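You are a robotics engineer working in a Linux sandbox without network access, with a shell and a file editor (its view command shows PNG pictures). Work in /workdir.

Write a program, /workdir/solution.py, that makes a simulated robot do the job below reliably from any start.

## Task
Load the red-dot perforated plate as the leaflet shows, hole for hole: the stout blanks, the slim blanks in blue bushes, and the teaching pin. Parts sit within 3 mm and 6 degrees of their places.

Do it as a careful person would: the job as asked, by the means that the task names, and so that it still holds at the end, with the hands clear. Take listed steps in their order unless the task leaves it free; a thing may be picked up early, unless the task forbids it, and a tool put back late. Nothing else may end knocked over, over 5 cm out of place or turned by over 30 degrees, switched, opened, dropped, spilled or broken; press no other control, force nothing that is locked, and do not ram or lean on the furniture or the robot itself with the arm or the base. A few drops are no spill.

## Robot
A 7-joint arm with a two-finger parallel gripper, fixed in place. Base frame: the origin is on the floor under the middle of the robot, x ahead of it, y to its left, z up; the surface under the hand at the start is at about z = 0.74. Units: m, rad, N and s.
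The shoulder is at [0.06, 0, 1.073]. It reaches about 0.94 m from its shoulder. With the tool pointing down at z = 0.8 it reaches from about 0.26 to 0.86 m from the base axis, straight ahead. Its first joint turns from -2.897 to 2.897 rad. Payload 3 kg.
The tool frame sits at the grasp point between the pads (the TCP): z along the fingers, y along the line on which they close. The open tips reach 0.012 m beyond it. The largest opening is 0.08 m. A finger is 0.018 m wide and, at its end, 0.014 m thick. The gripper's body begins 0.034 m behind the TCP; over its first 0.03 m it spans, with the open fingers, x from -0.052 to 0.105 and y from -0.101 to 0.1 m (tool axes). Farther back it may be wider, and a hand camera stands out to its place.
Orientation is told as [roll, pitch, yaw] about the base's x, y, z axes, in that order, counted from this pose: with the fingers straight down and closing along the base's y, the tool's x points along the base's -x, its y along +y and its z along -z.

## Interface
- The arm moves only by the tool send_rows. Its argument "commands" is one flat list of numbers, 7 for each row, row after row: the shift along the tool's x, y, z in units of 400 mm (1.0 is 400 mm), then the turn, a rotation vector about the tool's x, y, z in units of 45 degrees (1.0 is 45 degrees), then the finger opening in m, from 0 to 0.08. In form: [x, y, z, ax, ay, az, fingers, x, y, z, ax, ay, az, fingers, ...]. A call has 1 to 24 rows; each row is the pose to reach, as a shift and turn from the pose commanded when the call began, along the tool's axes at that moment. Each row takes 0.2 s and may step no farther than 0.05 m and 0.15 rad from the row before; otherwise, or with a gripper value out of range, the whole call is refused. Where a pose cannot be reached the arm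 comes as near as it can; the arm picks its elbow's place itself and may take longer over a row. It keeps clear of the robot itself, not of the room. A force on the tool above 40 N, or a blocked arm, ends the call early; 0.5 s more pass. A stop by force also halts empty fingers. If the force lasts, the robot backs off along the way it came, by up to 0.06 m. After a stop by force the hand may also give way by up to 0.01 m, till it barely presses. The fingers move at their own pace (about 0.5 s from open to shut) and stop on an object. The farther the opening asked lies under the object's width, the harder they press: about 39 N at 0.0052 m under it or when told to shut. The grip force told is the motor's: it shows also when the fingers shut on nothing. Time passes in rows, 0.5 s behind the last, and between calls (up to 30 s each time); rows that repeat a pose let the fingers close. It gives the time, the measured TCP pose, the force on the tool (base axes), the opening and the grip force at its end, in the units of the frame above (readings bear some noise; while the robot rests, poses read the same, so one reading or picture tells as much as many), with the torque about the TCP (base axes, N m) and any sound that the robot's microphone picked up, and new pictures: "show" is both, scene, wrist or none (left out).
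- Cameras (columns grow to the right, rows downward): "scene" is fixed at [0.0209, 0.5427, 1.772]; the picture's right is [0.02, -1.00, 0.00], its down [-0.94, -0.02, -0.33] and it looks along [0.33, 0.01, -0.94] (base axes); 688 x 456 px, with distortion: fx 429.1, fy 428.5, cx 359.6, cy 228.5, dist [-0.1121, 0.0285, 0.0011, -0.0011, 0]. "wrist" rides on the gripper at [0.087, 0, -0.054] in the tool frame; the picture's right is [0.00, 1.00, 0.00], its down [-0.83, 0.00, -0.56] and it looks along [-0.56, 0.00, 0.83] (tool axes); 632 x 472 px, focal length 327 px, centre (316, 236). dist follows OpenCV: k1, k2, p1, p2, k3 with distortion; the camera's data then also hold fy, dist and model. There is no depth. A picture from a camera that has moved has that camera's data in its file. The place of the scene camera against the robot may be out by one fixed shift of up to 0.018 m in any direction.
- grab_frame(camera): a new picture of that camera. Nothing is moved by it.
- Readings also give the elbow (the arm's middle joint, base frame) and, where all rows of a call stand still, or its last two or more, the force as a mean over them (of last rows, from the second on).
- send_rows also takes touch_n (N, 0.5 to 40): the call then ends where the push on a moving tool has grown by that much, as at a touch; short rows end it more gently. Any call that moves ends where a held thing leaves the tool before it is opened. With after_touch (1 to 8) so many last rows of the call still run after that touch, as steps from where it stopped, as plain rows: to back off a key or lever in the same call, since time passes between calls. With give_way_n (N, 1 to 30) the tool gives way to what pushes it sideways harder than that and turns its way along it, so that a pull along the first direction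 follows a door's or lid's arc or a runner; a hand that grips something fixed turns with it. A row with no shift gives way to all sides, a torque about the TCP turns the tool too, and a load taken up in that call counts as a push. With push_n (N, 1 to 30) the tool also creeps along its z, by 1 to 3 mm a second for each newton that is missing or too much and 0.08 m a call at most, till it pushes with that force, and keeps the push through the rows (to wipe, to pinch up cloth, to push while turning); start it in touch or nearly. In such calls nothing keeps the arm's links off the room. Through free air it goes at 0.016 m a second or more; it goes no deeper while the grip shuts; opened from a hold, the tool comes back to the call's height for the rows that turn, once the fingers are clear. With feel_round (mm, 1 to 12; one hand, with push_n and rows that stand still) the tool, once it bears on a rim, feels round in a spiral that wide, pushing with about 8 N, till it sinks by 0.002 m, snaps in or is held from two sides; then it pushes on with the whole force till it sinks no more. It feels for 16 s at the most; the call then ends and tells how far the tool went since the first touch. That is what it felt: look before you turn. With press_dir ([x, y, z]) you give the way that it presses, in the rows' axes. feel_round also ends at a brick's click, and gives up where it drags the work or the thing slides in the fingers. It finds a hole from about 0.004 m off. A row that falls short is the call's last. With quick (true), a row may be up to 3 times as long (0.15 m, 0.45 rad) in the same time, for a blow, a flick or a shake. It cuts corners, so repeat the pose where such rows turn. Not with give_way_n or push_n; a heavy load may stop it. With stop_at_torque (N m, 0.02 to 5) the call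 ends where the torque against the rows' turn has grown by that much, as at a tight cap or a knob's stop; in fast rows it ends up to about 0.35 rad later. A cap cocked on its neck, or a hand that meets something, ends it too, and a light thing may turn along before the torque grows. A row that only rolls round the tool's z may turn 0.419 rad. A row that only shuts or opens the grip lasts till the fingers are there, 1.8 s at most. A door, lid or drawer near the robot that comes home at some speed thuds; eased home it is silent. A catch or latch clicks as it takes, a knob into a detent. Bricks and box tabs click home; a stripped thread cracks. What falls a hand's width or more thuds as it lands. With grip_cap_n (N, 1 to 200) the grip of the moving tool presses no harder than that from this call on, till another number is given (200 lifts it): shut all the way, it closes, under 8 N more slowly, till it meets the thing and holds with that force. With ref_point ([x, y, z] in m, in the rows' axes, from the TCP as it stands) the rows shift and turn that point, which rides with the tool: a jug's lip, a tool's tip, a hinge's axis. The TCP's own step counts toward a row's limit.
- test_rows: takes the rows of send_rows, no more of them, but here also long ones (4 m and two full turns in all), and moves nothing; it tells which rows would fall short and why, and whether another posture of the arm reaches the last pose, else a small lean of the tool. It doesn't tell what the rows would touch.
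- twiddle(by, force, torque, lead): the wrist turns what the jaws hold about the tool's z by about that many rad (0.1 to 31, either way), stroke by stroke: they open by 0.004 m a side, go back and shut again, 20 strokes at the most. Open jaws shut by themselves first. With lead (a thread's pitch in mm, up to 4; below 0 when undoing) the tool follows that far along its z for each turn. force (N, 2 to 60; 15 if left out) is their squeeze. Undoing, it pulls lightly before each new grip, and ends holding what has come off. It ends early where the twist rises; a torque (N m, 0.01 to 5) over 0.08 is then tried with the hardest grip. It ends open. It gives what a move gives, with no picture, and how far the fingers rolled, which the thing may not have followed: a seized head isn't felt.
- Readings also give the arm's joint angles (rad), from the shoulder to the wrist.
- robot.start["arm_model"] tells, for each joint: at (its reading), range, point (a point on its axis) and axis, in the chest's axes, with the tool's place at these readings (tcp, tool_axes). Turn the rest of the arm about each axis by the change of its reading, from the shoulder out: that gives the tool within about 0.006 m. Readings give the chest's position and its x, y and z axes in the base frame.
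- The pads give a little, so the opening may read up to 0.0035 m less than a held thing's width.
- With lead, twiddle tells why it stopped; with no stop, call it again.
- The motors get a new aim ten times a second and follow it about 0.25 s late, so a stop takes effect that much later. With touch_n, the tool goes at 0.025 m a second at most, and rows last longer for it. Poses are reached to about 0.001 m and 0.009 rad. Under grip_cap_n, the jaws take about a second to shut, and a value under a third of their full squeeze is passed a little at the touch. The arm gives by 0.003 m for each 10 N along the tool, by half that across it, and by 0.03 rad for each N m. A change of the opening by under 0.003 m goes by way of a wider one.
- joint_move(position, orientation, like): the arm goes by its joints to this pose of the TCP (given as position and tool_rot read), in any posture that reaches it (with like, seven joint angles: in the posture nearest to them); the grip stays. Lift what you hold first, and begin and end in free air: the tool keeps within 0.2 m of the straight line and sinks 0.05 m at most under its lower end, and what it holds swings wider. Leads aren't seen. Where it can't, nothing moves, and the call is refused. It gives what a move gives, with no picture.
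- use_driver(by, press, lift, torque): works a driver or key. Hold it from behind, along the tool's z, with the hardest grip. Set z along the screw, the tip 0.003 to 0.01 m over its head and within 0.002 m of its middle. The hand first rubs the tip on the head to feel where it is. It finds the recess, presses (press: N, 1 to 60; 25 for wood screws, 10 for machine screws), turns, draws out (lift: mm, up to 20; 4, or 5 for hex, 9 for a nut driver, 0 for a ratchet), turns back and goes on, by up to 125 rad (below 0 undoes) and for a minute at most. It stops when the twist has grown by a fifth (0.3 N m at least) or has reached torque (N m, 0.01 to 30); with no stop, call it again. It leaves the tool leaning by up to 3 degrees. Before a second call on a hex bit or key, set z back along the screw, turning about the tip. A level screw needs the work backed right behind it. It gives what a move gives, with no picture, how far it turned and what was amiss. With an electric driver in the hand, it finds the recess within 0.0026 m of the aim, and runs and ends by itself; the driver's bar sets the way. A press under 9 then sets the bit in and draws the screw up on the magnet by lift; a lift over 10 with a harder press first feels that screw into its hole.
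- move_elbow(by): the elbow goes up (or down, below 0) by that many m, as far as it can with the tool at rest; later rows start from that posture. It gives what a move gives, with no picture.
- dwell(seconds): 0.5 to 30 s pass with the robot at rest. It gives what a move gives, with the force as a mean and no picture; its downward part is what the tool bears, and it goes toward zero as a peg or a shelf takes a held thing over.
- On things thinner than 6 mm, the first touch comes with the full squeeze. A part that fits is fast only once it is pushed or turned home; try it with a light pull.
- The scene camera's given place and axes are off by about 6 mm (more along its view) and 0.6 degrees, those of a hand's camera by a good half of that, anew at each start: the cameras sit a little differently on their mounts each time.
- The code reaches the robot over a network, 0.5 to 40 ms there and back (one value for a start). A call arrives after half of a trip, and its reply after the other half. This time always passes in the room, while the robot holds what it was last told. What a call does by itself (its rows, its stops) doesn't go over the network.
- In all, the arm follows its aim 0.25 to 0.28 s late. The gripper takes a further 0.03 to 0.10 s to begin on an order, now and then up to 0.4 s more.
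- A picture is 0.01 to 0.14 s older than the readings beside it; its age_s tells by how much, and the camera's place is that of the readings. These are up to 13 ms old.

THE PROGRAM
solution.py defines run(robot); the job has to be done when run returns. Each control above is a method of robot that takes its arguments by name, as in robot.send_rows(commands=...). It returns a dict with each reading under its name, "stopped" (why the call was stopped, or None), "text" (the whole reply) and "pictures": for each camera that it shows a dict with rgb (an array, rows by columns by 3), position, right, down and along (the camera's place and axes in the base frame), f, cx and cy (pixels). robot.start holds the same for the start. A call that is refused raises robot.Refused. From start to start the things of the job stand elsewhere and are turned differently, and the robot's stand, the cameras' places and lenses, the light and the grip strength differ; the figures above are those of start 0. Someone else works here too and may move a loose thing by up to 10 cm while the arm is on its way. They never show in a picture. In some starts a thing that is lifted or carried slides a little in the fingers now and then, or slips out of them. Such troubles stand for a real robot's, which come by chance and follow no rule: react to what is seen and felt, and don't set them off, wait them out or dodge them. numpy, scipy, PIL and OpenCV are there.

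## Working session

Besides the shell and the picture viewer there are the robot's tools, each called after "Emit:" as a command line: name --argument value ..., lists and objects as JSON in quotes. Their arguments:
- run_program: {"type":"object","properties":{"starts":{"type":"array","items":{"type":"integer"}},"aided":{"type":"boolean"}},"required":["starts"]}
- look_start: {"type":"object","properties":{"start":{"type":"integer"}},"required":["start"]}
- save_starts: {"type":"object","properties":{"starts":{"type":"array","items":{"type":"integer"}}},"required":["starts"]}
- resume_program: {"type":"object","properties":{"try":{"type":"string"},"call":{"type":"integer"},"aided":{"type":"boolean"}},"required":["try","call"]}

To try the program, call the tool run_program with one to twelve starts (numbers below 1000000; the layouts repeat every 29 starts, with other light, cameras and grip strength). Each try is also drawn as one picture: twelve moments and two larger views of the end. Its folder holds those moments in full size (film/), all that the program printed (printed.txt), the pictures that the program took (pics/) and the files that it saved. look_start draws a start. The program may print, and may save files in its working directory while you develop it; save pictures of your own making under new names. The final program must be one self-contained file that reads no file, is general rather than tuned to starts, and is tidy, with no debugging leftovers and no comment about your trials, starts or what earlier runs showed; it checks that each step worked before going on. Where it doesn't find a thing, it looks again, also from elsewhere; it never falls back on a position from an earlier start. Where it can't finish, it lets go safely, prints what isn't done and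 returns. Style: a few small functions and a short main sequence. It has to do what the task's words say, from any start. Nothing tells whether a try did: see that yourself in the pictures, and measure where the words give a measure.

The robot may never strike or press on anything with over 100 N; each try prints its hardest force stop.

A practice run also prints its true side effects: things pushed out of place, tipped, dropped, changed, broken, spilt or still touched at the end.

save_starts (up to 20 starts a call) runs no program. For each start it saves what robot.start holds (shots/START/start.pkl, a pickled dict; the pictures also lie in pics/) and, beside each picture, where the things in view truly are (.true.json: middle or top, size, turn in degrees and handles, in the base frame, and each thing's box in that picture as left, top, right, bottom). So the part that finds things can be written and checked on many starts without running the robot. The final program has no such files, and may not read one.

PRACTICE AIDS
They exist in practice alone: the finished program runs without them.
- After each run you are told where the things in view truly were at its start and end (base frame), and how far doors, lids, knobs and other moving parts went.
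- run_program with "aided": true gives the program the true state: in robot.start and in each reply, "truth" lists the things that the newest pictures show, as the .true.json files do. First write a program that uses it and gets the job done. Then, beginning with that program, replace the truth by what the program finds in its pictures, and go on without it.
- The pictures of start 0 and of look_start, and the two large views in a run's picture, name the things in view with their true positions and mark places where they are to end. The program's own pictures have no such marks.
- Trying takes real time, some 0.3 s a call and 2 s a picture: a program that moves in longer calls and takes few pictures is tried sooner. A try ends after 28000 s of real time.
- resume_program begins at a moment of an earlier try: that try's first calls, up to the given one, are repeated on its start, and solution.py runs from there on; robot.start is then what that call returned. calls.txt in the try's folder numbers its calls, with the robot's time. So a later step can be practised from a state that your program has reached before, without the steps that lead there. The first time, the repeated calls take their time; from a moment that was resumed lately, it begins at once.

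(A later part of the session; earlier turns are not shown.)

Emit:
run_program --starts '[2,11,21,22,24,9]' --aided true

```text
start 2: the program ran to its end; ended at 67 s after 47 calls; force stops 0; side effects: none; picture: runs/007_start2/film.png
truly, at the start (base frame, m): stout carbide blank middle [0.302, 0.608, 0.796], turned 164.0 degrees; stout carbide blank middle [0.344, 0.596, 0.796], turned 164.0 degrees; stout carbide blank middle [0.386, 0.584, 0.796], turned 164.0 degrees; teaching pin middle [0.46, 0.646, 0.781], turned 48.0 degrees; reducing bush middle [0.547, 0.288, 0.756], turned 86.0 degrees; slim carbide blank middle [0.695, 0.322, 0.786], turned 135.0 degrees; reducing bush middle [0.638, 0.341, 0.75], turned 23.0 degrees; slim carbide blank middle [0.726, 0.291, 0.786], turned 135.0 degrees; reducing bush middle [0.755, 0.338, 0.756], turned 178.0 degrees; slim carbide blank middle [0.757, 0.26, 0.786], turned 135.0 degrees; reducing bush middle [0.709, 0.135, 0.756], turned -87.0 degrees; slim carbide blank middle [0.788, 0.228, 0.786], turned 135.0 degrees; red-dot perforated plate middle [0.544, 0.453, 0.767], turned -45.0 degrees; narrow blank holder middle [0.323, 0.602, 0.755], turned -16.0 degrees
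truly, at the end (base frame, m): stout carbide blank middle [0.302, 0.608, 0.796], turned 164.0 degrees; stout carbide blank middle [0.344, 0.596, 0.796], turned 164.0 degrees; stout carbide blank middle [0.386, 0.584, 0.796], turned 164.0 degrees; teaching pin middle [0.46, 0.646, 0.781], turned 48.0 degrees; reducing bush middle [0.547, 0.288, 0.756], turned 86.0 degrees; slim carbide blank middle [0.695, 0.322, 0.786], turned 135.0 degrees; reducing bush middle [0.638, 0.341, 0.75], turned 23.0 degrees; slim carbide blank middle [0.726, 0.291, 0.786], turned 135.0 degrees; reducing bush middle [0.755, 0.338, 0.756], turned 178.0 degrees; slim carbide blank middle [0.757, 0.26, 0.786], turned 135.0 degrees; reducing bush middle [0.709, 0.135, 0.756], turned -87.0 degrees; slim carbide blank middle [0.788, 0.228, 0.786], turned 135.0 degrees; wide blank holder middle [0.722, 0.256, 0.755], turned -45.0 degrees; red-dot perforated plate middle [0.544, 0.453, 0.767], turned -45.0 degrees; leaflet middle [0.74, 0.58, 0.873], turned -40.0 degrees
th': [{'name': 'stout carbide blank', 'centre': [0.302, 0.608, 0.796], 'size': [0.014, 0.014, 0.1], 'yaw': 164.0, 'tilt': 0, 'foot_top_z': [0.746, 0.846]}, {'name': 'stout carbide blank', 'centre': [0.344, 0.596, 0.796], 'size': [0.014, 0.014, 0.1], 'yaw': 164.0, 'tilt': 0, 'foot_top_z': [0.746, 0.846]}, {'name': 'stout carbide blank', 'centre': [0.386, 0.584, 0.796], 'size': [0.014, 0.014, 0.1], 'yaw': 164.0, 'tilt': 0, 'foot_top_z': [0.746, 0.846]}, {'name': 'teaching pin', 'centre': [0.46, 0.646, 0.781], 'size': [0.021, 0.021, 0.082], 'yaw': 48.0, 'tilt': 0, 'foot_top_z': [0.74, 0.822]}, {'name': 'reducing bush', 'centre': [0.547, 0.288, 0.756], 'size': [0.021, 0.021, 0.033], 'yaw': 86.0, 'tilt': 0, 'foot_top_z': [0.74, 0.773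]}, {'name': 'slim carbide blank', 'centre': [0.695, 0.322, 0.786], 'size': [0.008, 0.008, 0.08], 'yaw': 135.0, 'tilt': 0, 'foot_top_z': [0.746, 0.826]}, {'name': 'reducing bush', 'centre': [0.638, 0.341, 0.75], 'size': [0.021, 0.021, 0.033], 'yaw': 23.0, 'tilt': 90, 'foot_top_z': [0.736, 0.763]}, {'name': 'slim carbide blank', 'centre': [0.726, 0.291, 0.786], 'size': [0.008, 0.008, 0.08], 'yaw': 135.0, 'tilt': 0, 'foot_top_z': [0.746, 0.826]}, {'name': 'reducing bush', 'centre': [0.755, 0.338, 0.756], 'size': [0.021, 0.021, 0.033], 'yaw': 178.0, 'tilt': 0, 'foot_top_z': [0.74, 0.773]}, {'name': 'slim carbide blank', 'centre': [0.757, 0.26, 0.786], 'size': [0.008, 0.008, 0.08], 'yaw': 135.0, 'tilt': 0, 'foot_top_z': [0.746, 0.826]}, {'name': 'reducing bush', 'centre': [0.709, 0.135, 0.756], 'size': [0.021, 0.021, 0.033], 'yaw': -87.0, 'tilt': 0, 'foot_top_z': [0.74, 0.773]}, {'name': 'slim carbide blank', 'centre': [0.788, 0.228, 0.786], 'size': [0.008, 0.008, 0.08], 'yaw': 135.0, 'tilt': 0, 'foot_top_z': [0.746, 0.826]}, {'name': 'wide blank holder', 'centre': [0.722, 0.256, 0.755], 'size': [0.18, 0.09, 0.03], 'yaw': -45.0, 'tilt': 0, 'foot_top_z': [0.74, 0.77]}, {'name': 'red-dot perforated plate', 'centre': [0.544, 0.453, 0.767], 'size': [0.19, 0.15, 0.03], 'yaw': -45.0, 'tilt': 0, 'foot_top_z': [0.752, 0.782]}, {'name': 'leaflet', 'centre': [0.74, 0.58, 0.873], 'size': [0.42, 0.193, 0.265], 'yaw': -40.0, 'tilt': 0, 'foot_top_z': [0.74, 1.005]}], 'pictures': {}}
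[-0.0006 -0.0023 -0.0005 -0.0046 -0.0053  0.0029  0.5441  0.4519  0.7801  5.4956] [np.float64(0.2541924652084861), [42, 42, 40, 37, 40, 42, 42], [np.float64(1.53), np.float64(1.52), np.float64(1.64), np.float64(1.68), np.float64(1.73), np.float64(1.54), np.float64(1.7)]]

start 11: the program ran to its end; ended at 60 s after 43 calls; force stops 0; side effects: none; picture: runs/007_start11/film.png
truly, at the start (base frame, m): stout carbide blank middle [0.378, 0.741, 0.796], turned 121.0 degrees; stout carbide blank middle [0.401, 0.704, 0.796], turned 121.0 degrees; stout carbide blank middle [0.424, 0.666, 0.796], turned 121.0 degrees; teaching pin middle [0.466, 0.803, 0.781], turned 65.0 degrees; reducing bush middle [0.838, 0.361, 0.756], turned -101.0 degrees; slim carbide blank middle [0.684, 0.325, 0.786], turned 126.0 degrees; reducing bush middle [0.804, 0.28, 0.756], turned 57.0 degrees; slim carbide blank middle [0.71, 0.289, 0.786], turned 126.0 degrees; reducing bush middle [0.738, 0.414, 0.756], turned 93.0 degrees; slim carbide blank middle [0.736, 0.253, 0.786], turned 126.0 degrees; reducing bush middle [0.513, 0.24, 0.756], turned 13.0 degrees; slim carbide blank middle [0.762, 0.218, 0.786], turned 126.0 degrees
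truly, at the end (base frame, m): stout carbide blank middle [0.378, 0.741, 0.796], turned 121.0 degrees; stout carbide blank middle [0.401, 0.704, 0.796], turned 121.0 degrees; stout carbide blank middle [0.424, 0.666, 0.796], turned 121.0 degrees; teaching pin middle [0.466, 0.803, 0.781], turned 65.0 degrees; reducing bush middle [0.838, 0.361, 0.756], turned -101.0 degrees; slim carbide blank middle [0.684, 0.325, 0.786], turned 126.0 degrees; reducing bush middle [0.804, 0.28, 0.756], turned 57.0 degrees; slim carbide blank middle [0.71, 0.289, 0.786], turned 126.0 degrees; reducing bush middle [0.738, 0.414, 0.756], turned 93.0 degrees; slim carbide blank middle [0.736, 0.253, 0.786], turned 126.0 degrees; reducing bush middle [0.513, 0.24, 0.756], turned 13.0 degrees; slim carbide blank middle [0.762, 0.218, 0.786], turned 126.0 degrees; wide blank holder middle [0.701, 0.255, 0.755], turned -54.0 degrees; red-dot perforated plate middle [0.509, 0.488, 0.767], turned -45.0 degrees; leaflet middle [0.746, 0.622, 0.873], turned -42.0 degrees
h': [{'name': 'stout carbide blank', 'centre': [0.378, 0.741, 0.796], 'size': [0.014, 0.014, 0.1], 'yaw': 121.0, 'tilt': 0, 'foot_top_z': [0.746, 0.846]}, {'name': 'stout carbide blank', 'centre': [0.401, 0.704, 0.796], 'size': [0.014, 0.014, 0.1], 'yaw': 121.0, 'tilt': 0, 'foot_top_z': [0.746, 0.846]}, {'name': 'stout carbide blank', 'centre': [0.424, 0.666, 0.796], 'size': [0.014, 0.014, 0.1], 'yaw': 121.0, 'tilt': 0, 'foot_top_z': [0.746, 0.846]}, {'name': 'teaching pin', 'centre': [0.466, 0.803, 0.781], 'size': [0.021, 0.021, 0.082], 'yaw': 65.0, 'tilt': 0, 'foot_top_z': [0.74, 0.822]}, {'name': 'reducing bush', 'centre': [0.838, 0.361, 0.756], 'size': [0.021, 0.021, 0.033], 'yaw': -101.0, 'tilt': 0, 'foot_top_z': [0.74, 0.773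]}, {'name': 'slim carbide blank', 'centre': [0.684, 0.325, 0.786], 'size': [0.008, 0.008, 0.08], 'yaw': 126.0, 'tilt': 0, 'foot_top_z': [0.746, 0.826]}, {'name': 'reducing bush', 'centre': [0.804, 0.28, 0.756], 'size': [0.021, 0.021, 0.033], 'yaw': 57.0, 'tilt': 0, 'foot_top_z': [0.74, 0.773]}, {'name': 'slim carbide blank', 'centre': [0.71, 0.289, 0.786], 'size': [0.008, 0.008, 0.08], 'yaw': 126.0, 'tilt': 0, 'foot_top_z': [0.746, 0.826]}, {'name': 'reducing bush', 'centre': [0.738, 0.414, 0.756], 'size': [0.021, 0.021, 0.033], 'yaw': 93.0, 'tilt': 0, 'foot_top_z': [0.74, 0.773]}, {'name': 'slim carbide blank', 'centre': [0.736, 0.253, 0.786], 'size': [0.008, 0.008, 0.08], 'yaw': 126.0, 'tilt': 0, 'foot_top_z': [0.746, 0.826]}, {'name': 'reducing bush', 'centre': [0.513, 0.24, 0.756], 'size': [0.021, 0.021, 0.033], 'yaw': 13.0, 'tilt': 0, 'foot_top_z': [0.74, 0.773]}, {'name': 'slim carbide blank', 'centre': [0.762, 0.218, 0.786], 'size': [0.008, 0.008, 0.08], 'yaw': 126.0, 'tilt': 0, 'foot_top_z': [0.746, 0.826]}, {'name': 'wide blank holder', 'centre': [0.701, 0.255, 0.755], 'size': [0.18, 0.09, 0.03], 'yaw': -54.0, 'tilt': 0, 'foot_top_z': [0.74, 0.77]}, {'name': 'red-dot perforated plate', 'centre': [0.509, 0.488, 0.767], 'size': [0.19, 0.15, 0.03], 'yaw': -45.0, 'tilt': 0, 'foot_top_z': [0.752, 0.782]}, {'name': 'leaflet', 'centre': [0.746, 0.622, 0.873], 'size': [0.42, 0.193, 0.265], 'yaw': -42.0, 'tilt': 0, 'foot_top_z': [0.74, 1.005]}], 'pictures': {}}
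[-0.0005  0.0009  0.0005 -0.0001  0.0088 -0.0058  0.5084  0.4885  0.7793  5.4945] [np.float64(0.2335850539219862), [42, 42, 42, 42, 42, 42, 42], [np.float64(1.57), np.float64(1.53), np.float64(1.66), np.float64(1.63), np.float64(1.74), np.float64(1.55), np.float64(1.65)]]

start 21: the program ran to its end; ended at 65 s after 47 calls; force stops 0; side effects: none; picture: runs/007_start21/film.png
truly, at the start (base frame, m): stout carbide blank middle [0.274, 0.71, 0.796], turned 135.0 degrees; stout carbide blank middle [0.305, 0.678, 0.796], turned 135.0 degrees; stout carbide blank middle [0.336, 0.647, 0.796], turned 135.0 degrees; teaching pin middle [0.434, 0.373, 0.781], turned -100.0 degrees; reducing bush middle [0.732, 0.16, 0.756], turned 97.0 degrees; slim carbide blank middle [0.691, 0.38, 0.786], turned 137.0 degrees; reducing bush middle [0.63, 0.223, 0.756], turned -64.0 degrees; slim carbide blank middle [0.723, 0.35, 0.786], turned 137.0 degrees; reducing bush middle [0.615, 0.392, 0.756], turned -162.0 degrees; slim carbide blank middle [0.755, 0.32, 0.786], turned 137.0 degrees; reducing bush middle [0.607, 0.276, 0.756], turned 101.0 degrees; slim carbide blank middle [0.787, 0.29, 0.786], turned 137.0 degrees; red-dot perforated plate middle [0.509, 0.488, 0.767], turned -45.0 degrees; wide blank holder middle [0.721, 0.315, 0.755], turned -43.0 degrees
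truly, at the end (base frame, m): stout carbide blank middle [0.274, 0.71, 0.796], turned 135.0 degrees; stout carbide blank middle [0.305, 0.678, 0.796], turned 135.0 degrees; stout carbide blank middle [0.336, 0.647, 0.796], turned 135.0 degrees; teaching pin middle [0.434, 0.373, 0.781], turned -100.0 degrees; reducing bush middle [0.732, 0.16, 0.756], turned 97.0 degrees; slim carbide blank middle [0.691, 0.38, 0.786], turned 137.0 degrees; reducing bush middle [0.63, 0.223, 0.756], turned -64.0 degrees; slim carbide blank middle [0.723, 0.35, 0.786], turned 137.0 degrees; reducing bush middle [0.615, 0.392, 0.756], turned -162.0 degrees; slim carbide blank middle [0.755, 0.32, 0.786], turned 137.0 degrees; reducing bush middle [0.607, 0.276, 0.756], turned 101.0 degrees; slim carbide blank middle [0.787, 0.29, 0.786], turned 137.0 degrees; wide blank holder middle [0.721, 0.315, 0.755], turned -43.0 degrees; red-dot perforated plate middle [0.509, 0.488, 0.767], turned -45.0 degrees; leaflet middle [0.692, 0.642, 0.873], turned -41.0 degrees
: [{'name': 'stout carbide blank', 'centre': [0.274, 0.71, 0.796], 'size': [0.014, 0.014, 0.1], 'yaw': 135.0, 'tilt': 0, 'foot_top_z': [0.746, 0.846]}, {'name': 'stout carbide blank', 'centre': [0.305, 0.678, 0.796], 'size': [0.014, 0.014, 0.1], 'yaw': 135.0, 'tilt': 0, 'foot_top_z': [0.746, 0.846]}, {'name': 'stout carbide blank', 'centre': [0.336, 0.647, 0.796], 'size': [0.014, 0.014, 0.1], 'yaw': 135.0, 'tilt': 0, 'foot_top_z': [0.746, 0.846]}, {'name': 'teaching pin', 'centre': [0.434, 0.373, 0.781], 'size': [0.021, 0.021, 0.082], 'yaw': -100.0, 'tilt': 0, 'foot_top_z': [0.74, 0.822]}, {'name': 'reducing bush', 'centre': [0.732, 0.16, 0.756], 'size': [0.021, 0.021, 0.033], 'yaw': 97.0, 'tilt': 0, 'foot_top_z': [0.74, 0.773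]}, {'name': 'slim carbide blank', 'centre': [0.691, 0.38, 0.786], 'size': [0.008, 0.008, 0.08], 'yaw': 137.0, 'tilt': 0, 'foot_top_z': [0.746, 0.826]}, {'name': 'reducing bush', 'centre': [0.63, 0.223, 0.756], 'size': [0.021, 0.021, 0.033], 'yaw': -64.0, 'tilt': 0, 'foot_top_z': [0.74, 0.773]}, {'name': 'slim carbide blank', 'centre': [0.723, 0.35, 0.786], 'size': [0.008, 0.008, 0.08], 'yaw': 137.0, 'tilt': 0, 'foot_top_z': [0.746, 0.826]}, {'name': 'reducing bush', 'centre': [0.615, 0.392, 0.756], 'size': [0.021, 0.021, 0.033], 'yaw': -162.0, 'tilt': 0, 'foot_top_z': [0.74, 0.773]}, {'name': 'slim carbide blank', 'centre': [0.755, 0.32, 0.786], 'size': [0.008, 0.008, 0.08], 'yaw': 137.0, 'tilt': 0, 'foot_top_z': [0.746, 0.826]}, {'name': 'reducing bush', 'centre': [0.607, 0.276, 0.756], 'size': [0.021, 0.021, 0.033], 'yaw': 101.0, 'tilt': 180, 'foot_top_z': [0.74, 0.773]}, {'name': 'slim carbide blank', 'centre': [0.787, 0.29, 0.786], 'size': [0.008, 0.008, 0.08], 'yaw': 137.0, 'tilt': 0, 'foot_top_z': [0.746, 0.826]}, {'name': 'wide blank holder', 'centre': [0.721, 0.315, 0.755], 'size': [0.18, 0.09, 0.03], 'yaw': -43.0, 'tilt': 0, 'foot_top_z': [0.74, 0.77]}, {'name': 'red-dot perforated plate', 'centre': [0.509, 0.488, 0.767], 'size': [0.19, 0.15, 0.03], 'yaw': -45.0, 'tilt': 0, 'foot_top_z': [0.752, 0.782]}, {'name': 'leaflet', 'centre': [0.692, 0.642, 0.873], 'size': [0.42, 0.193, 0.265], 'yaw': -41.0, 'tilt': 0, 'foot_top_z': [0.74, 1.005]}], 'pictures': {}}
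[-0.0014  0.003   0.0045  0.0005  0.0032 -0.0109  0.509   0.4883  0.7785  5.4852] [np.float64(0.40398086869381317), [41, 42, 42, 38, 41, 42, 42], [np.float64(1.6), np.float64(1.55), np.float64(1.67), np.float64(1.63), np.float64(1.73), np.float64(1.51), np.float64(1.63)]]

start 22: the program ran to its end; ended at 59 s after 43 calls; force stops 0; side effects: none; picture: runs/007_start22/film.png
truly, at the start (base frame, m): stout carbide blank middle [0.617, -0.216, 0.796], turned 53.0 degrees; stout carbide blank middle [0.591, -0.251, 0.796], turned 53.0 degrees; stout carbide blank middle [0.564, -0.286, 0.796], turned 53.0 degrees; teaching pin middle [0.631, -0.313, 0.781], turned 147.0 degrees; reducing bush middle [0.319, -0.611, 0.756], turned -77.0 degrees; slim carbide blank middle [0.251, -0.582, 0.786], turned 42.0 degrees; reducing bush middle [0.131, -0.733, 0.756], turned 162.0 degrees; slim carbide blank middle [0.218, -0.611, 0.786], turned 42.0 degrees; reducing bush middle [0.31, -0.377, 0.756], turned 13.0 degrees; slim carbide blank middle [0.185, -0.641, 0.786], turned 42.0 degrees; reducing bush middle [0.314, -0.689, 0.756], turned -41.0 degrees; slim carbide blank middle [0.153, -0.67, 0.786], turned 42.0 degrees; wide blank holder middle [0.184, -0.606, 0.755], turned -138.0 degrees
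truly, at the end (base frame, m): stout carbide blank middle [0.617, -0.216, 0.796], turned 53.0 degrees; stout carbide blank middle [0.591, -0.251, 0.796], turned 53.0 degrees; stout carbide blank middle [0.564, -0.286, 0.796], turned 53.0 degrees; teaching pin middle [0.631, -0.313, 0.781], turned 147.0 degrees; reducing bush middle [0.319, -0.611, 0.756], turned -77.0 degrees; slim carbide blank middle [0.251, -0.582, 0.786], turned 42.0 degrees; reducing bush middle [0.131, -0.733, 0.756], turned 162.0 degrees; slim carbide blank middle [0.218, -0.611, 0.786], turned 42.0 degrees; reducing bush middle [0.31, -0.377, 0.756], turned 13.0 degrees; slim carbide blank middle [0.185, -0.641, 0.786], turned 42.0 degrees; reducing bush middle [0.314, -0.689, 0.756], turned -41.0 degrees; slim carbide blank middle [0.153, -0.67, 0.786], turned 42.0 degrees; wide blank holder middle [0.184, -0.606, 0.755], turned -138.0 degrees; red-dot perforated plate middle [0.453, -0.474, 0.767], turned -135.0 degrees; leaflet middle [0.56, -0.727, 0.873], turned -137.0 degrees
': 'stout carbide blank', 'centre': [0.617, -0.216, 0.796], 'size': [0.014, 0.014, 0.1], 'yaw': 53.0, 'tilt': 0, 'foot_top_z': [0.746, 0.846]}, {'name': 'stout carbide blank', 'centre': [0.591, -0.251, 0.796], 'size': [0.014, 0.014, 0.1], 'yaw': 53.0, 'tilt': 0, 'foot_top_z': [0.746, 0.846]}, {'name': 'stout carbide blank', 'centre': [0.564, -0.286, 0.796], 'size': [0.014, 0.014, 0.1], 'yaw': 53.0, 'tilt': 0, 'foot_top_z': [0.746, 0.846]}, {'name': 'teaching pin', 'centre': [0.631, -0.313, 0.781], 'size': [0.021, 0.021, 0.082], 'yaw': 147.0, 'tilt': 0, 'foot_top_z': [0.74, 0.822]}, {'name': 'reducing bush', 'centre': [0.319, -0.611, 0.756], 'size': [0.021, 0.021, 0.033], 'yaw': -77.0, 'tilt': 0, 'foot_top_z': [0.74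, 0.773]}, {'name': 'slim carbide blank', 'centre': [0.251, -0.582, 0.786], 'size': [0.008, 0.008, 0.08], 'yaw': 42.0, 'tilt': 0, 'foot_top_z': [0.746, 0.826]}, {'name': 'reducing bush', 'centre': [0.131, -0.733, 0.756], 'size': [0.021, 0.021, 0.033], 'yaw': 162.0, 'tilt': 0, 'foot_top_z': [0.74, 0.773]}, {'name': 'slim carbide blank', 'centre': [0.218, -0.611, 0.786], 'size': [0.008, 0.008, 0.08], 'yaw': 42.0, 'tilt': 0, 'foot_top_z': [0.746, 0.826]}, {'name': 'reducing bush', 'centre': [0.31, -0.377, 0.756], 'size': [0.021, 0.021, 0.033], 'yaw': 13.0, 'tilt': 0, 'foot_top_z': [0.74, 0.773]}, {'name': 'slim carbide blank', 'centre': [0.185, -0.641, 0.786], 'size': [0.008, 0.008, 0.08], 'yaw': 42.0, 'tilt': 0, 'foot_top_z': [0.746, 0.826]}, {'name': 'reducing bush', 'centre': [0.314, -0.689, 0.756], 'size': [0.021, 0.021, 0.033], 'yaw': -41.0, 'tilt': 0, 'foot_top_z': [0.74, 0.773]}, {'name': 'slim carbide blank', 'centre': [0.153, -0.67, 0.786], 'size': [0.008, 0.008, 0.08], 'yaw': 42.0, 'tilt': 0, 'foot_top_z': [0.746, 0.826]}, {'name': 'wide blank holder', 'centre': [0.184, -0.606, 0.755], 'size': [0.18, 0.09, 0.03], 'yaw': -138.0, 'tilt': 0, 'foot_top_z': [0.74, 0.77]}, {'name': 'red-dot perforated plate', 'centre': [0.453, -0.474, 0.767], 'size': [0.19, 0.15, 0.03], 'yaw': -135.0, 'tilt': 0, 'foot_top_z': [0.752, 0.782]}, {'name': 'leaflet', 'centre': [0.56, -0.727, 0.873], 'size': [0.42, 0.193, 0.265], 'yaw': -137.0, 'tilt': 0, 'foot_top_z': [0.74, 1.005]}], 'pictures': {}}
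[ 0.0008 -0.0001  0.0057 -0.0041 -0.0014 -0.0019  0.4529 -0.474   0.7793  3.9223] [np.float64(0.2892535072654732), [42, 42, 42, 42, 42, 42, 42], [np.float64(1.6), np.float64(1.58), np.float64(1.64), np.float64(1.56), np.float64(1.4), np.float64(1.35), np.float64(1.33)]]

start 24: the program ran to its end; ended at 64 s after 47 calls; force stops 0; side effects: none; picture: runs/007_start24/film.png
truly, at the start (base frame, m): stout carbide blank middle [0.325, 0.751, 0.796], turned 160.0 degrees; stout carbide blank middle [0.366, 0.736, 0.796], turned 160.0 degrees; stout carbide blank middle [0.408, 0.721, 0.796], turned 160.0 degrees; teaching pin middle [0.305, 0.63, 0.781], turned -170.0 degrees; reducing bush middle [0.712, 0.426, 0.756], turned 111.0 degrees; slim carbide blank middle [0.564, 0.361, 0.786], turned 147.0 degrees; reducing bush middle [0.738, 0.24, 0.756], turned -100.0 degrees; slim carbide blank middle [0.601, 0.337, 0.786], turned 147.0 degrees; reducing bush middle [0.414, 0.423, 0.756], turned 11.0 degrees; slim carbide blank middle [0.638, 0.313, 0.786], turned 147.0 degrees; reducing bush middle [0.764, 0.218, 0.756], turned 3.0 degrees; slim carbide blank middle [0.675, 0.289, 0.786], turned 147.0 degrees
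truly, at the end (base frame, m): stout carbide blank middle [0.325, 0.751, 0.796], turned 160.0 degrees; stout carbide blank middle [0.366, 0.736, 0.796], turned 160.0 degrees; stout carbide blank middle [0.408, 0.721, 0.796], turned 160.0 degrees; teaching pin middle [0.305, 0.63, 0.781], turned -170.0 degrees; reducing bush middle [0.712, 0.426, 0.756], turned 111.0 degrees; slim carbide blank middle [0.564, 0.361, 0.786], turned 147.0 degrees; reducing bush middle [0.738, 0.24, 0.756], turned -100.0 degrees; slim carbide blank middle [0.601, 0.337, 0.786], turned 147.0 degrees; reducing bush middle [0.414, 0.423, 0.756], turned 11.0 degrees; slim carbide blank middle [0.638, 0.313, 0.786], turned 147.0 degrees; reducing bush middle [0.764, 0.218, 0.756], turned 3.0 degrees; slim carbide blank middle [0.675, 0.289, 0.786], turned 147.0 degrees; wide blank holder middle [0.604, 0.302, 0.755], turned -33.0 degrees; marker pen middle [1.039, 0.382, 0.749], turned 25.0 degrees; red-dot perforated plate middle [0.474, 0.523, 0.767], turned -45.0 degrees
name': 'stout carbide blank', 'centre': [0.325, 0.751, 0.796], 'size': [0.014, 0.014, 0.1], 'yaw': 160.0, 'tilt': 0, 'foot_top_z': [0.746, 0.846]}, {'name': 'stout carbide blank', 'centre': [0.366, 0.736, 0.796], 'size': [0.014, 0.014, 0.1], 'yaw': 160.0, 'tilt': 0, 'foot_top_z': [0.746, 0.846]}, {'name': 'stout carbide blank', 'centre': [0.408, 0.721, 0.796], 'size': [0.014, 0.014, 0.1], 'yaw': 160.0, 'tilt': 0, 'foot_top_z': [0.746, 0.846]}, {'name': 'teaching pin', 'centre': [0.305, 0.63, 0.781], 'size': [0.021, 0.021, 0.082], 'yaw': -170.0, 'tilt': 0, 'foot_top_z': [0.74, 0.822]}, {'name': 'reducing bush', 'centre': [0.712, 0.426, 0.756], 'size': [0.021, 0.021, 0.033], 'yaw': 111.0, 'tilt': 0, 'foot_top_z': [0.74, 0.773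]}, {'name': 'slim carbide blank', 'centre': [0.564, 0.361, 0.786], 'size': [0.008, 0.008, 0.08], 'yaw': 147.0, 'tilt': 0, 'foot_top_z': [0.746, 0.826]}, {'name': 'reducing bush', 'centre': [0.738, 0.24, 0.756], 'size': [0.021, 0.021, 0.033], 'yaw': -100.0, 'tilt': 180, 'foot_top_z': [0.74, 0.773]}, {'name': 'slim carbide blank', 'centre': [0.601, 0.337, 0.786], 'size': [0.008, 0.008, 0.08], 'yaw': 147.0, 'tilt': 0, 'foot_top_z': [0.746, 0.826]}, {'name': 'reducing bush', 'centre': [0.414, 0.423, 0.756], 'size': [0.021, 0.021, 0.033], 'yaw': 11.0, 'tilt': 0, 'foot_top_z': [0.74, 0.773]}, {'name': 'slim carbide blank', 'centre': [0.638, 0.313, 0.786], 'size': [0.008, 0.008, 0.08], 'yaw': 147.0, 'tilt': 0, 'foot_top_z': [0.746, 0.826]}, {'name': 'reducing bush', 'centre': [0.764, 0.218, 0.756], 'size': [0.021, 0.021, 0.033], 'yaw': 3.0, 'tilt': 0, 'foot_top_z': [0.74, 0.773]}, {'name': 'slim carbide blank', 'centre': [0.675, 0.289, 0.786], 'size': [0.008, 0.008, 0.08], 'yaw': 147.0, 'tilt': 0, 'foot_top_z': [0.746, 0.826]}, {'name': 'wide blank holder', 'centre': [0.604, 0.302, 0.755], 'size': [0.18, 0.09, 0.03], 'yaw': -33.0, 'tilt': 0, 'foot_top_z': [0.74, 0.77]}, {'name': 'marker pen', 'centre': [1.039, 0.382, 0.749], 'size': [0.135, 0.02, 0.018], 'yaw': 25.0, 'tilt': 0, 'foot_top_z': [0.74, 0.758]}, {'name': 'red-dot perforated plate', 'centre': [0.474, 0.523, 0.767], 'size': [0.19, 0.15, 0.03], 'yaw': -45.0, 'tilt': 0, 'foot_top_z': [0.752, 0.782]}], 'pictures': {}}
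[-0.0011 -0.0011 -0.0071  0.0019  0.0016  0.0011  0.4735  0.523   0.7793  5.4999] [np.float64(0.23844087583990486), [42, 42, 42, 41, 42, 42, 42], [np.float64(1.54), np.float64(1.4), np.float64(1.24), np.float64(1.62), np.float64(1.73), np.float64(1.49), np.float64(1.64)]]

start 9: the program ran to its end; ended at 58 s after 43 calls; force stops 0; side effects: none; picture: runs/007_start9/film.png
truly, at the start (base frame, m): stout carbide blank middle [0.588, 0.381, 0.796], turned 82.0 degrees; stout carbide blank middle [0.581, 0.338, 0.796], turned 82.0 degrees; stout carbide blank middle [0.575, 0.294, 0.796], turned 82.0 degrees; teaching pin middle [0.824, 0.414, 0.781], turned -91.0 degrees; reducing bush middle [0.728, -0.076, 0.756], turned 81.0 degrees; slim carbide blank middle [0.668, -0.145, 0.786], turned 98.0 degrees; reducing bush middle [0.763, 0.099, 0.756], turned -159.0 degrees; slim carbide blank middle [0.675, -0.189, 0.786], turned 98.0 degrees; reducing bush middle [0.746, -0.119, 0.756], turned -12.0 degrees; slim carbide blank middle [0.681, -0.232, 0.786], turned 98.0 degrees; reducing bush middle [0.474, -0.224, 0.756], turned -158.0 degrees; slim carbide blank middle [0.688, -0.276, 0.786], turned 98.0 degrees; wide blank holder middle [0.651, -0.214, 0.755], turned -82.0 degrees
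truly, at the end (base frame, m): stout carbide blank middle [0.588, 0.381, 0.796], turned 82.0 degrees; stout carbide blank middle [0.581, 0.338, 0.796], turned 82.0 degrees; stout carbide blank middle [0.575, 0.294, 0.796], turned 82.0 degrees; teaching pin middle [0.824, 0.414, 0.781], turned -91.0 degrees; reducing bush middle [0.728, -0.076, 0.756], turned 81.0 degrees; slim carbide blank middle [0.668, -0.145, 0.786], turned 98.0 degrees; reducing bush middle [0.763, 0.099, 0.756], turned -159.0 degrees; slim carbide blank middle [0.675, -0.189, 0.786], turned 98.0 degrees; reducing bush middle [0.746, -0.119, 0.756], turned -12.0 degrees; slim carbide blank middle [0.681, -0.232, 0.786], turned 98.0 degrees; reducing bush middle [0.474, -0.224, 0.756], turned -158.0 degrees; slim carbide blank middle [0.688, -0.276, 0.786], turned 98.0 degrees; wide blank holder middle [0.651, -0.214, 0.755], turned -82.0 degrees; red-dot perforated plate middle [0.655, 0.085, 0.767], turned -90.0 degrees; leaflet middle [0.904, 0.09, 0.873], turned -93.0 degrees
'name': 'stout carbide blank', 'centre': [0.588, 0.381, 0.796], 'size': [0.014, 0.014, 0.1], 'yaw': 82.0, 'tilt': 0, 'foot_top_z': [0.746, 0.846]}, {'name': 'stout carbide blank', 'centre': [0.581, 0.338, 0.796], 'size': [0.014, 0.014, 0.1], 'yaw': 82.0, 'tilt': 0, 'foot_top_z': [0.746, 0.846]}, {'name': 'stout carbide blank', 'centre': [0.575, 0.294, 0.796], 'size': [0.014, 0.014, 0.1], 'yaw': 82.0, 'tilt': 0, 'foot_top_z': [0.746, 0.846]}, {'name': 'teaching pin', 'centre': [0.824, 0.414, 0.781], 'size': [0.021, 0.021, 0.082], 'yaw': -91.0, 'tilt': 0, 'foot_top_z': [0.74, 0.822]}, {'name': 'reducing bush', 'centre': [0.728, -0.076, 0.756], 'size': [0.021, 0.021, 0.033], 'yaw': 81.0, 'tilt': 0, 'foot_top_z': [0.74, 0.773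]}, {'name': 'slim carbide blank', 'centre': [0.668, -0.145, 0.786], 'size': [0.008, 0.008, 0.08], 'yaw': 98.0, 'tilt': 0, 'foot_top_z': [0.746, 0.826]}, {'name': 'reducing bush', 'centre': [0.763, 0.099, 0.756], 'size': [0.021, 0.021, 0.033], 'yaw': -159.0, 'tilt': 0, 'foot_top_z': [0.74, 0.773]}, {'name': 'slim carbide blank', 'centre': [0.675, -0.189, 0.786], 'size': [0.008, 0.008, 0.08], 'yaw': 98.0, 'tilt': 0, 'foot_top_z': [0.746, 0.826]}, {'name': 'reducing bush', 'centre': [0.746, -0.119, 0.756], 'size': [0.021, 0.021, 0.033], 'yaw': -12.0, 'tilt': 0, 'foot_top_z': [0.74, 0.773]}, {'name': 'slim carbide blank', 'centre': [0.681, -0.232, 0.786], 'size': [0.008, 0.008, 0.08], 'yaw': 98.0, 'tilt': 0, 'foot_top_z': [0.746, 0.826]}, {'name': 'reducing bush', 'centre': [0.474, -0.224, 0.756], 'size': [0.021, 0.021, 0.033], 'yaw': -158.0, 'tilt': 0, 'foot_top_z': [0.74, 0.773]}, {'name': 'slim carbide blank', 'centre': [0.688, -0.276, 0.786], 'size': [0.008, 0.008, 0.08], 'yaw': 98.0, 'tilt': 0, 'foot_top_z': [0.746, 0.826]}, {'name': 'wide blank holder', 'centre': [0.651, -0.214, 0.755], 'size': [0.18, 0.09, 0.03], 'yaw': -82.0, 'tilt': 0, 'foot_top_z': [0.74, 0.77]}, {'name': 'red-dot perforated plate', 'centre': [0.655, 0.085, 0.767], 'size': [0.19, 0.15, 0.03], 'yaw': -90.0, 'tilt': 0, 'foot_top_z': [0.752, 0.782]}, {'name': 'leaflet', 'centre': [0.904, 0.09, 0.873], 'size': [0.42, 0.193, 0.265], 'yaw': -93.0, 'tilt': 0, 'foot_top_z': [0.74, 1.005]}], 'pictures': {}}
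[ 0.0021  0.0017 -0.0007 -0.0002 -0.006  -0.0041  0.655   0.0847  0.7797  4.7093] [np.float64(0.2367898926025342), [42, 42, 41, 40, 42, 42, 42], [np.float64(1.5), np.float64(1.49), np.float64(1.58), np.float64(1.61), np.float64(1.72), np.float64(1.54), np.float64(1.61)]]
```

```bash
cd /workdir && ls && cat base.py
```

```text
__pycache__
base.py
ex.py
mont.py
pics
runs
shots
solution.py
start0
t1.py
t2.py
t3.py
t4.py
tmp
import cv2
import numpy as np
from scipy.optimize import least_squares
from scipy.spatial.transform import Rotation

UP = np.array([0.0, 0.0, 1.0])
TOOL_DOWN = np.diag([-1.0, 1.0, -1.0])
SHOULDER = np.array([0.06, 0.0, 1.073])
CAMERA_AT = np.array([0.087, 0.0, -0.054])
CAMERA_ALONG = np.array([-0.563, 0.0, 0.8265])
NOMINAL_BENCH = 0.74
PLATE_TOP = 0.040
RIM = 0.0393
HOLES = np.array([[(c - 3) * 0.023, (r - 2.5) * 0.0234, 0.0] for r in range(6) for c in range(7)])
RED_DOT = np.array([-0.087, -0.0673, 0.0])

def rot_z(a):
    return Rotation.from_rotvec(np.multiply.outer(a, UP)).as_matrix()

def tool_axes(yaw, pitch):
    return Rotation.from_euler('yz', np.stack(np.broadcast_arrays(pitch, yaw), -1)).as_matrix() @ TOOL_DOWN

def unit(v):
    return v / (np.linalg.norm(v, axis=-1, keepdims=True) + 1e-12)

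def azimuth(p):
    return np.arctan2(p[..., 1] - SHOULDER[1], p[..., 0] - SHOULDER[0])

def polar(az, radius, z):
    return np.array([SHOULDER[0] + radius * np.cos(az), SHOULDER[1] + radius * np.sin(az), z])

def circle(n):
    a = np.arange(n) * 2 * np.pi / n
    return np.c_[np.cos(a), np.sin(a), np.zeros(n)]

def box_corners(lo, hi):
    return np.array([[x, y, z] for x in (lo[0], hi[0]) for y in (lo[1], hi[1]) for z in (lo[2], hi[2])])

def finger_boxes(opening):
    h = opening / 2
    one = [((-0.009, h, -0.008), (0.009, h + 0.015, 0.012)),
           ((-0.010, h + 0.002, -0.021), (0.010, h + 0.021, -0.008)),
           ((-0.011, h + 0.002, -0.036), (0.011, h + 0.027, -0.021))]
    return one + [((lo[0], -hi[1], lo[2]), (hi[0], -lo[1], hi[2])) for lo, hi in one]

class View:
    def __init__(self, picture, tcp, axes, opening, mount):
        self.rgb = picture['rgb'].astype(np.float32)
        self.f, self.centre = picture['f'], np.array([picture['cx'], picture['cy']])
        self.told_at = np.array(picture['position'])
        self.told_axes = Rotation.from_matrix([picture[k] for k in ('right', 'down', 'along')]).as_matrix()
        self.tcp, self.tool = tcp, axes
        self.remount(mount)
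        fingers = np.zeros(self.rgb.shape[:2], np.uint8)
        for lo, hi in finger_boxes(opening):
            uv = self.project(tcp + box_corners(lo, hi) @ axes.T)
            cv2.fillConvexPoly(fingers, cv2.convexHull(uv.astype(np.int32)), 1)
        self.clear = 1 - cv2.dilate(fingers, np.ones((9, 9))).astype(np.float32)

    def remount(self, mount):
        self.at = self.told_at + mount[:3] @ self.told_axes
        self.axes = Rotation.from_rotvec(mount[3:]).as_matrix() @ self.told_axes

    def project(self, points):
        c = (points - self.at) @ self.axes.T
        return self.f * c[..., :2] / np.maximum(c[..., 2:], 0.005) + self.centre

    def on_level(self, uv, z):
        ray = np.append((np.asarray(uv) - self.centre) / self.f, 1) @ self.axes
        return self.at + ray * (z - self.at[2]) / min(ray[2], -1e-3)

def sample(image, uv):
    flat = uv.reshape(-1, 2).astype(np.float32)
    n = len(flat)
    grid = np.pad(flat, ((0, -n % 1024), (0, 0))).reshape(-1, 1024, 2)
    out = cv2.remap(image, grid, None, cv2.INTER_LINEAR, borderMode=cv2.BORDER_CONSTANT)
    return out.reshape((-1,) + image.shape[2:])[:n].reshape(uv.shape[:-1] + image.shape[2:])

def red_spots(view):
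    r, g, b = cv2.split(view.rgb)
    _, _, stats, centres = cv2.connectedComponentsWithStats(((r - np.maximum(g, b)) > 0.25 * r + 6).astype(np.uint8))
    return [c for c, s in zip(centres[1:], stats[1:]) if 8 <= s[4] <= 2500]

def find_plate(view):
    gray = view.rgb.mean(2)
    between = np.array([[0.0115, 0, 0], [-0.0115, 0, 0], [0, 0.0117, 0], [0, -0.0117, 0]])
    points = HOLES[:, None] + np.r_[np.zeros((1, 3)), between] - RED_DOT
    yaws = np.radians(np.arange(0, 360, 1.0))
    best = (0, None, None)
    for spot in red_spots(view):
        dot = view.on_level(spot, NOMINAL_BENCH + PLATE_TOP)
        uv = view.project(dot + np.einsum('aij,hkj->ahki', rot_z(yaws), points))
        g, seen = sample(gray, uv), sample(view.clear, uv).min(2) > 0.99
        web = g[..., 1:].min(2)
        score = (seen * (web > 1.3 * g[..., 0] + 3)).mean(1) + (seen * (web - g[..., 0]) / (web + g[..., 0] + 5)).mean(1)
        k = score.argmax()
        if score[k] > best[0]:
            best = (score[k], dot - rot_z(yaws[k]) @ RED_DOT, yaws[k])
    return best

def hole_centres(view, holes, reach):
    spokes, radii = circle(32), 0.0075 + np.linspace(-reach, reach, 41)
    uv = view.project(holes[:, None, None] + spokes[:, None] * radii[:, None])
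    light = sample(cv2.GaussianBlur(view.rgb.mean(2), (0, 0), 0.6), uv)
    rise = np.diff(np.minimum(light, np.median(light[..., -1], axis=1)[:, None, None]), axis=2).clip(0)
    mid = (radii[1:] + radii[:-1]) / 2
    weight = rise ** 2 * (abs(mid - mid[rise.argmax(2)][..., None]) <= 0.0007) + 1e-9
    edge = (weight * mid).sum(2) / weight.sum(2)
    basis = np.c_[spokes[:, :2], np.ones(32)]
    found = {}
    for h in np.flatnonzero(sample(view.clear, uv).min((1, 2)) > 0.99):
        w = np.ones(32)
        for _ in range(6):
            x = np.linalg.lstsq(basis * w[:, None], edge[h] * w, rcond=None)[0]
            miss = basis @ x - edge[h]
            w = 1 / np.hypot(1, miss / 0.0002)
        if np.mean(abs(miss) < 0.0006) > 0.75 and abs(x[2] - 0.0075) < 0.0009:
            found[h] = view.project(holes[h] + [x[0], x[1], 0])
    return found

def calibrate(views):
    guesses = [find_plate(v) for v in views]
    good = [(v, g) for v, g in zip(views, guesses) if g[0] > 0.8]
    _, at, yaw = max(guesses, key=lambda g: g[0])
    x = np.r_[np.zeros(6), at, yaw]
    place = lambda at, yaw: at + HOLES @ rot_z(yaw).T
    expected = [place(*g[1:]) for _, g in good]
    for reach in (0.004, 0.0025, 0.002):
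        seen = [(v, hole_centres(v, holes, reach)) for (v, _), holes in zip(good, expected)]
        def misses(x):
            holes, out = place(x[6:9], x[9]), [x[:3] / 0.01, x[3:6] / 0.02]
            for v, found in seen:
                v.remount(x[:6])
                out += [(v.project(holes[list(found)]) - list(found.values())).ravel()] if found else []
            return np.concatenate(out)
        fit = least_squares(misses, x, loss='soft_l1', f_scale=0.3, x_scale=0.001)
        x = fit.x
        misses(x)
        expected = [place(x[6:9], x[9])] * len(good)
    return x, np.sqrt(np.mean(fit.fun ** 2)), [len(f) for _, f in seen], [round(g[0],2) for g in guesses]

class Arm:
    def __init__(self, robot):
        self.robot, self.reading = robot, robot.start
        self.opening, self.yaw = 0.08, robot.start['tool_rot'][2]
        self.mount = np.zeros(6)

    @property
    def tcp(self):
        return np.array(self.reading['position'])

    @property
    def axes(self):
        return Rotation.from_euler('xyz', self.reading['tool_rot']).as_matrix() @ TOOL_DOWN

    def pose(self):
        """x, y, z, yaw, pitch, with the yaw counted on from the one last asked for."""
        a = self.axes
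        yaw = np.arctan2(-a[0, 1], a[1, 1])
        return np.r_[self.tcp, self.yaw + (yaw - self.yaw + np.pi) % (2 * np.pi) - np.pi, np.arctan2(a[2, 0], -a[2, 2])]

    def rows(self, poses):
        a, p = self.axes, self.tcp
        turns = Rotation.from_matrix(a.T @ tool_axes(poses[:, 3], poses[:, 4])).as_rotvec()
        return np.c_[(poses[:, :3] - p) @ a / 0.4, turns / (np.pi / 4), np.full(len(poses), self.opening)]

    def move(self, goal, step=0.04, **options):
        while True:
            way = goal - self.pose()
            n = int(max(1, np.ceil(np.linalg.norm(way[:3]) / step), np.ceil(np.linalg.norm(way[3:]) / 0.13)))
            poses = self.pose() + way * np.arange(1, min(n, 22) + 1)[:, None] / n
            self.reading = self.robot.send_rows(commands=self.rows(poses).ravel().tolist(), **options)
            self.yaw = poses[-1, 3]
            if n <= 22 or self.reading['stopped']:
                return not self.reading['stopped']

    def look(self):
        picture = self.robot.grab_frame(camera='wrist')['pictures']['wrist']
        return View(picture, self.tcp, self.axes, self.reading['opening'], self.mount)

def wrist_joints(poses):
    z = tool_axes(poses[:, 3], poses[:, 4])[:, :, 2]
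    knuckle = poses[:, :3] - 0.207 * z
    elbow = SHOULDER + 0.25 * UP
    for _ in range(3):
        back = elbow - knuckle
        wrist = knuckle + 0.088 * unit(back - z * (back * z).sum(1, keepdims=True))
        span = np.linalg.norm(wrist - SHOULDER, axis=1, keepdims=True)
        along = (wrist - SHOULDER) / span
        foot = np.minimum((0.3266 ** 2 - 0.3928 ** 2 + span ** 2) / (2 * span), 0.3266)
        elbow = SHOULDER + along * foot + unit(UP - along * along[:, 2:]) * np.sqrt(0.3266 ** 2 - foot ** 2)
    return knuckle, wrist, elbow, span[:, 0]

def view_pose(point, distance, yaw, pitch):
    return np.r_[point - tool_axes(yaw, pitch) @ (CAMERA_AT + distance * CAMERA_ALONG), yaw, pitch]
```

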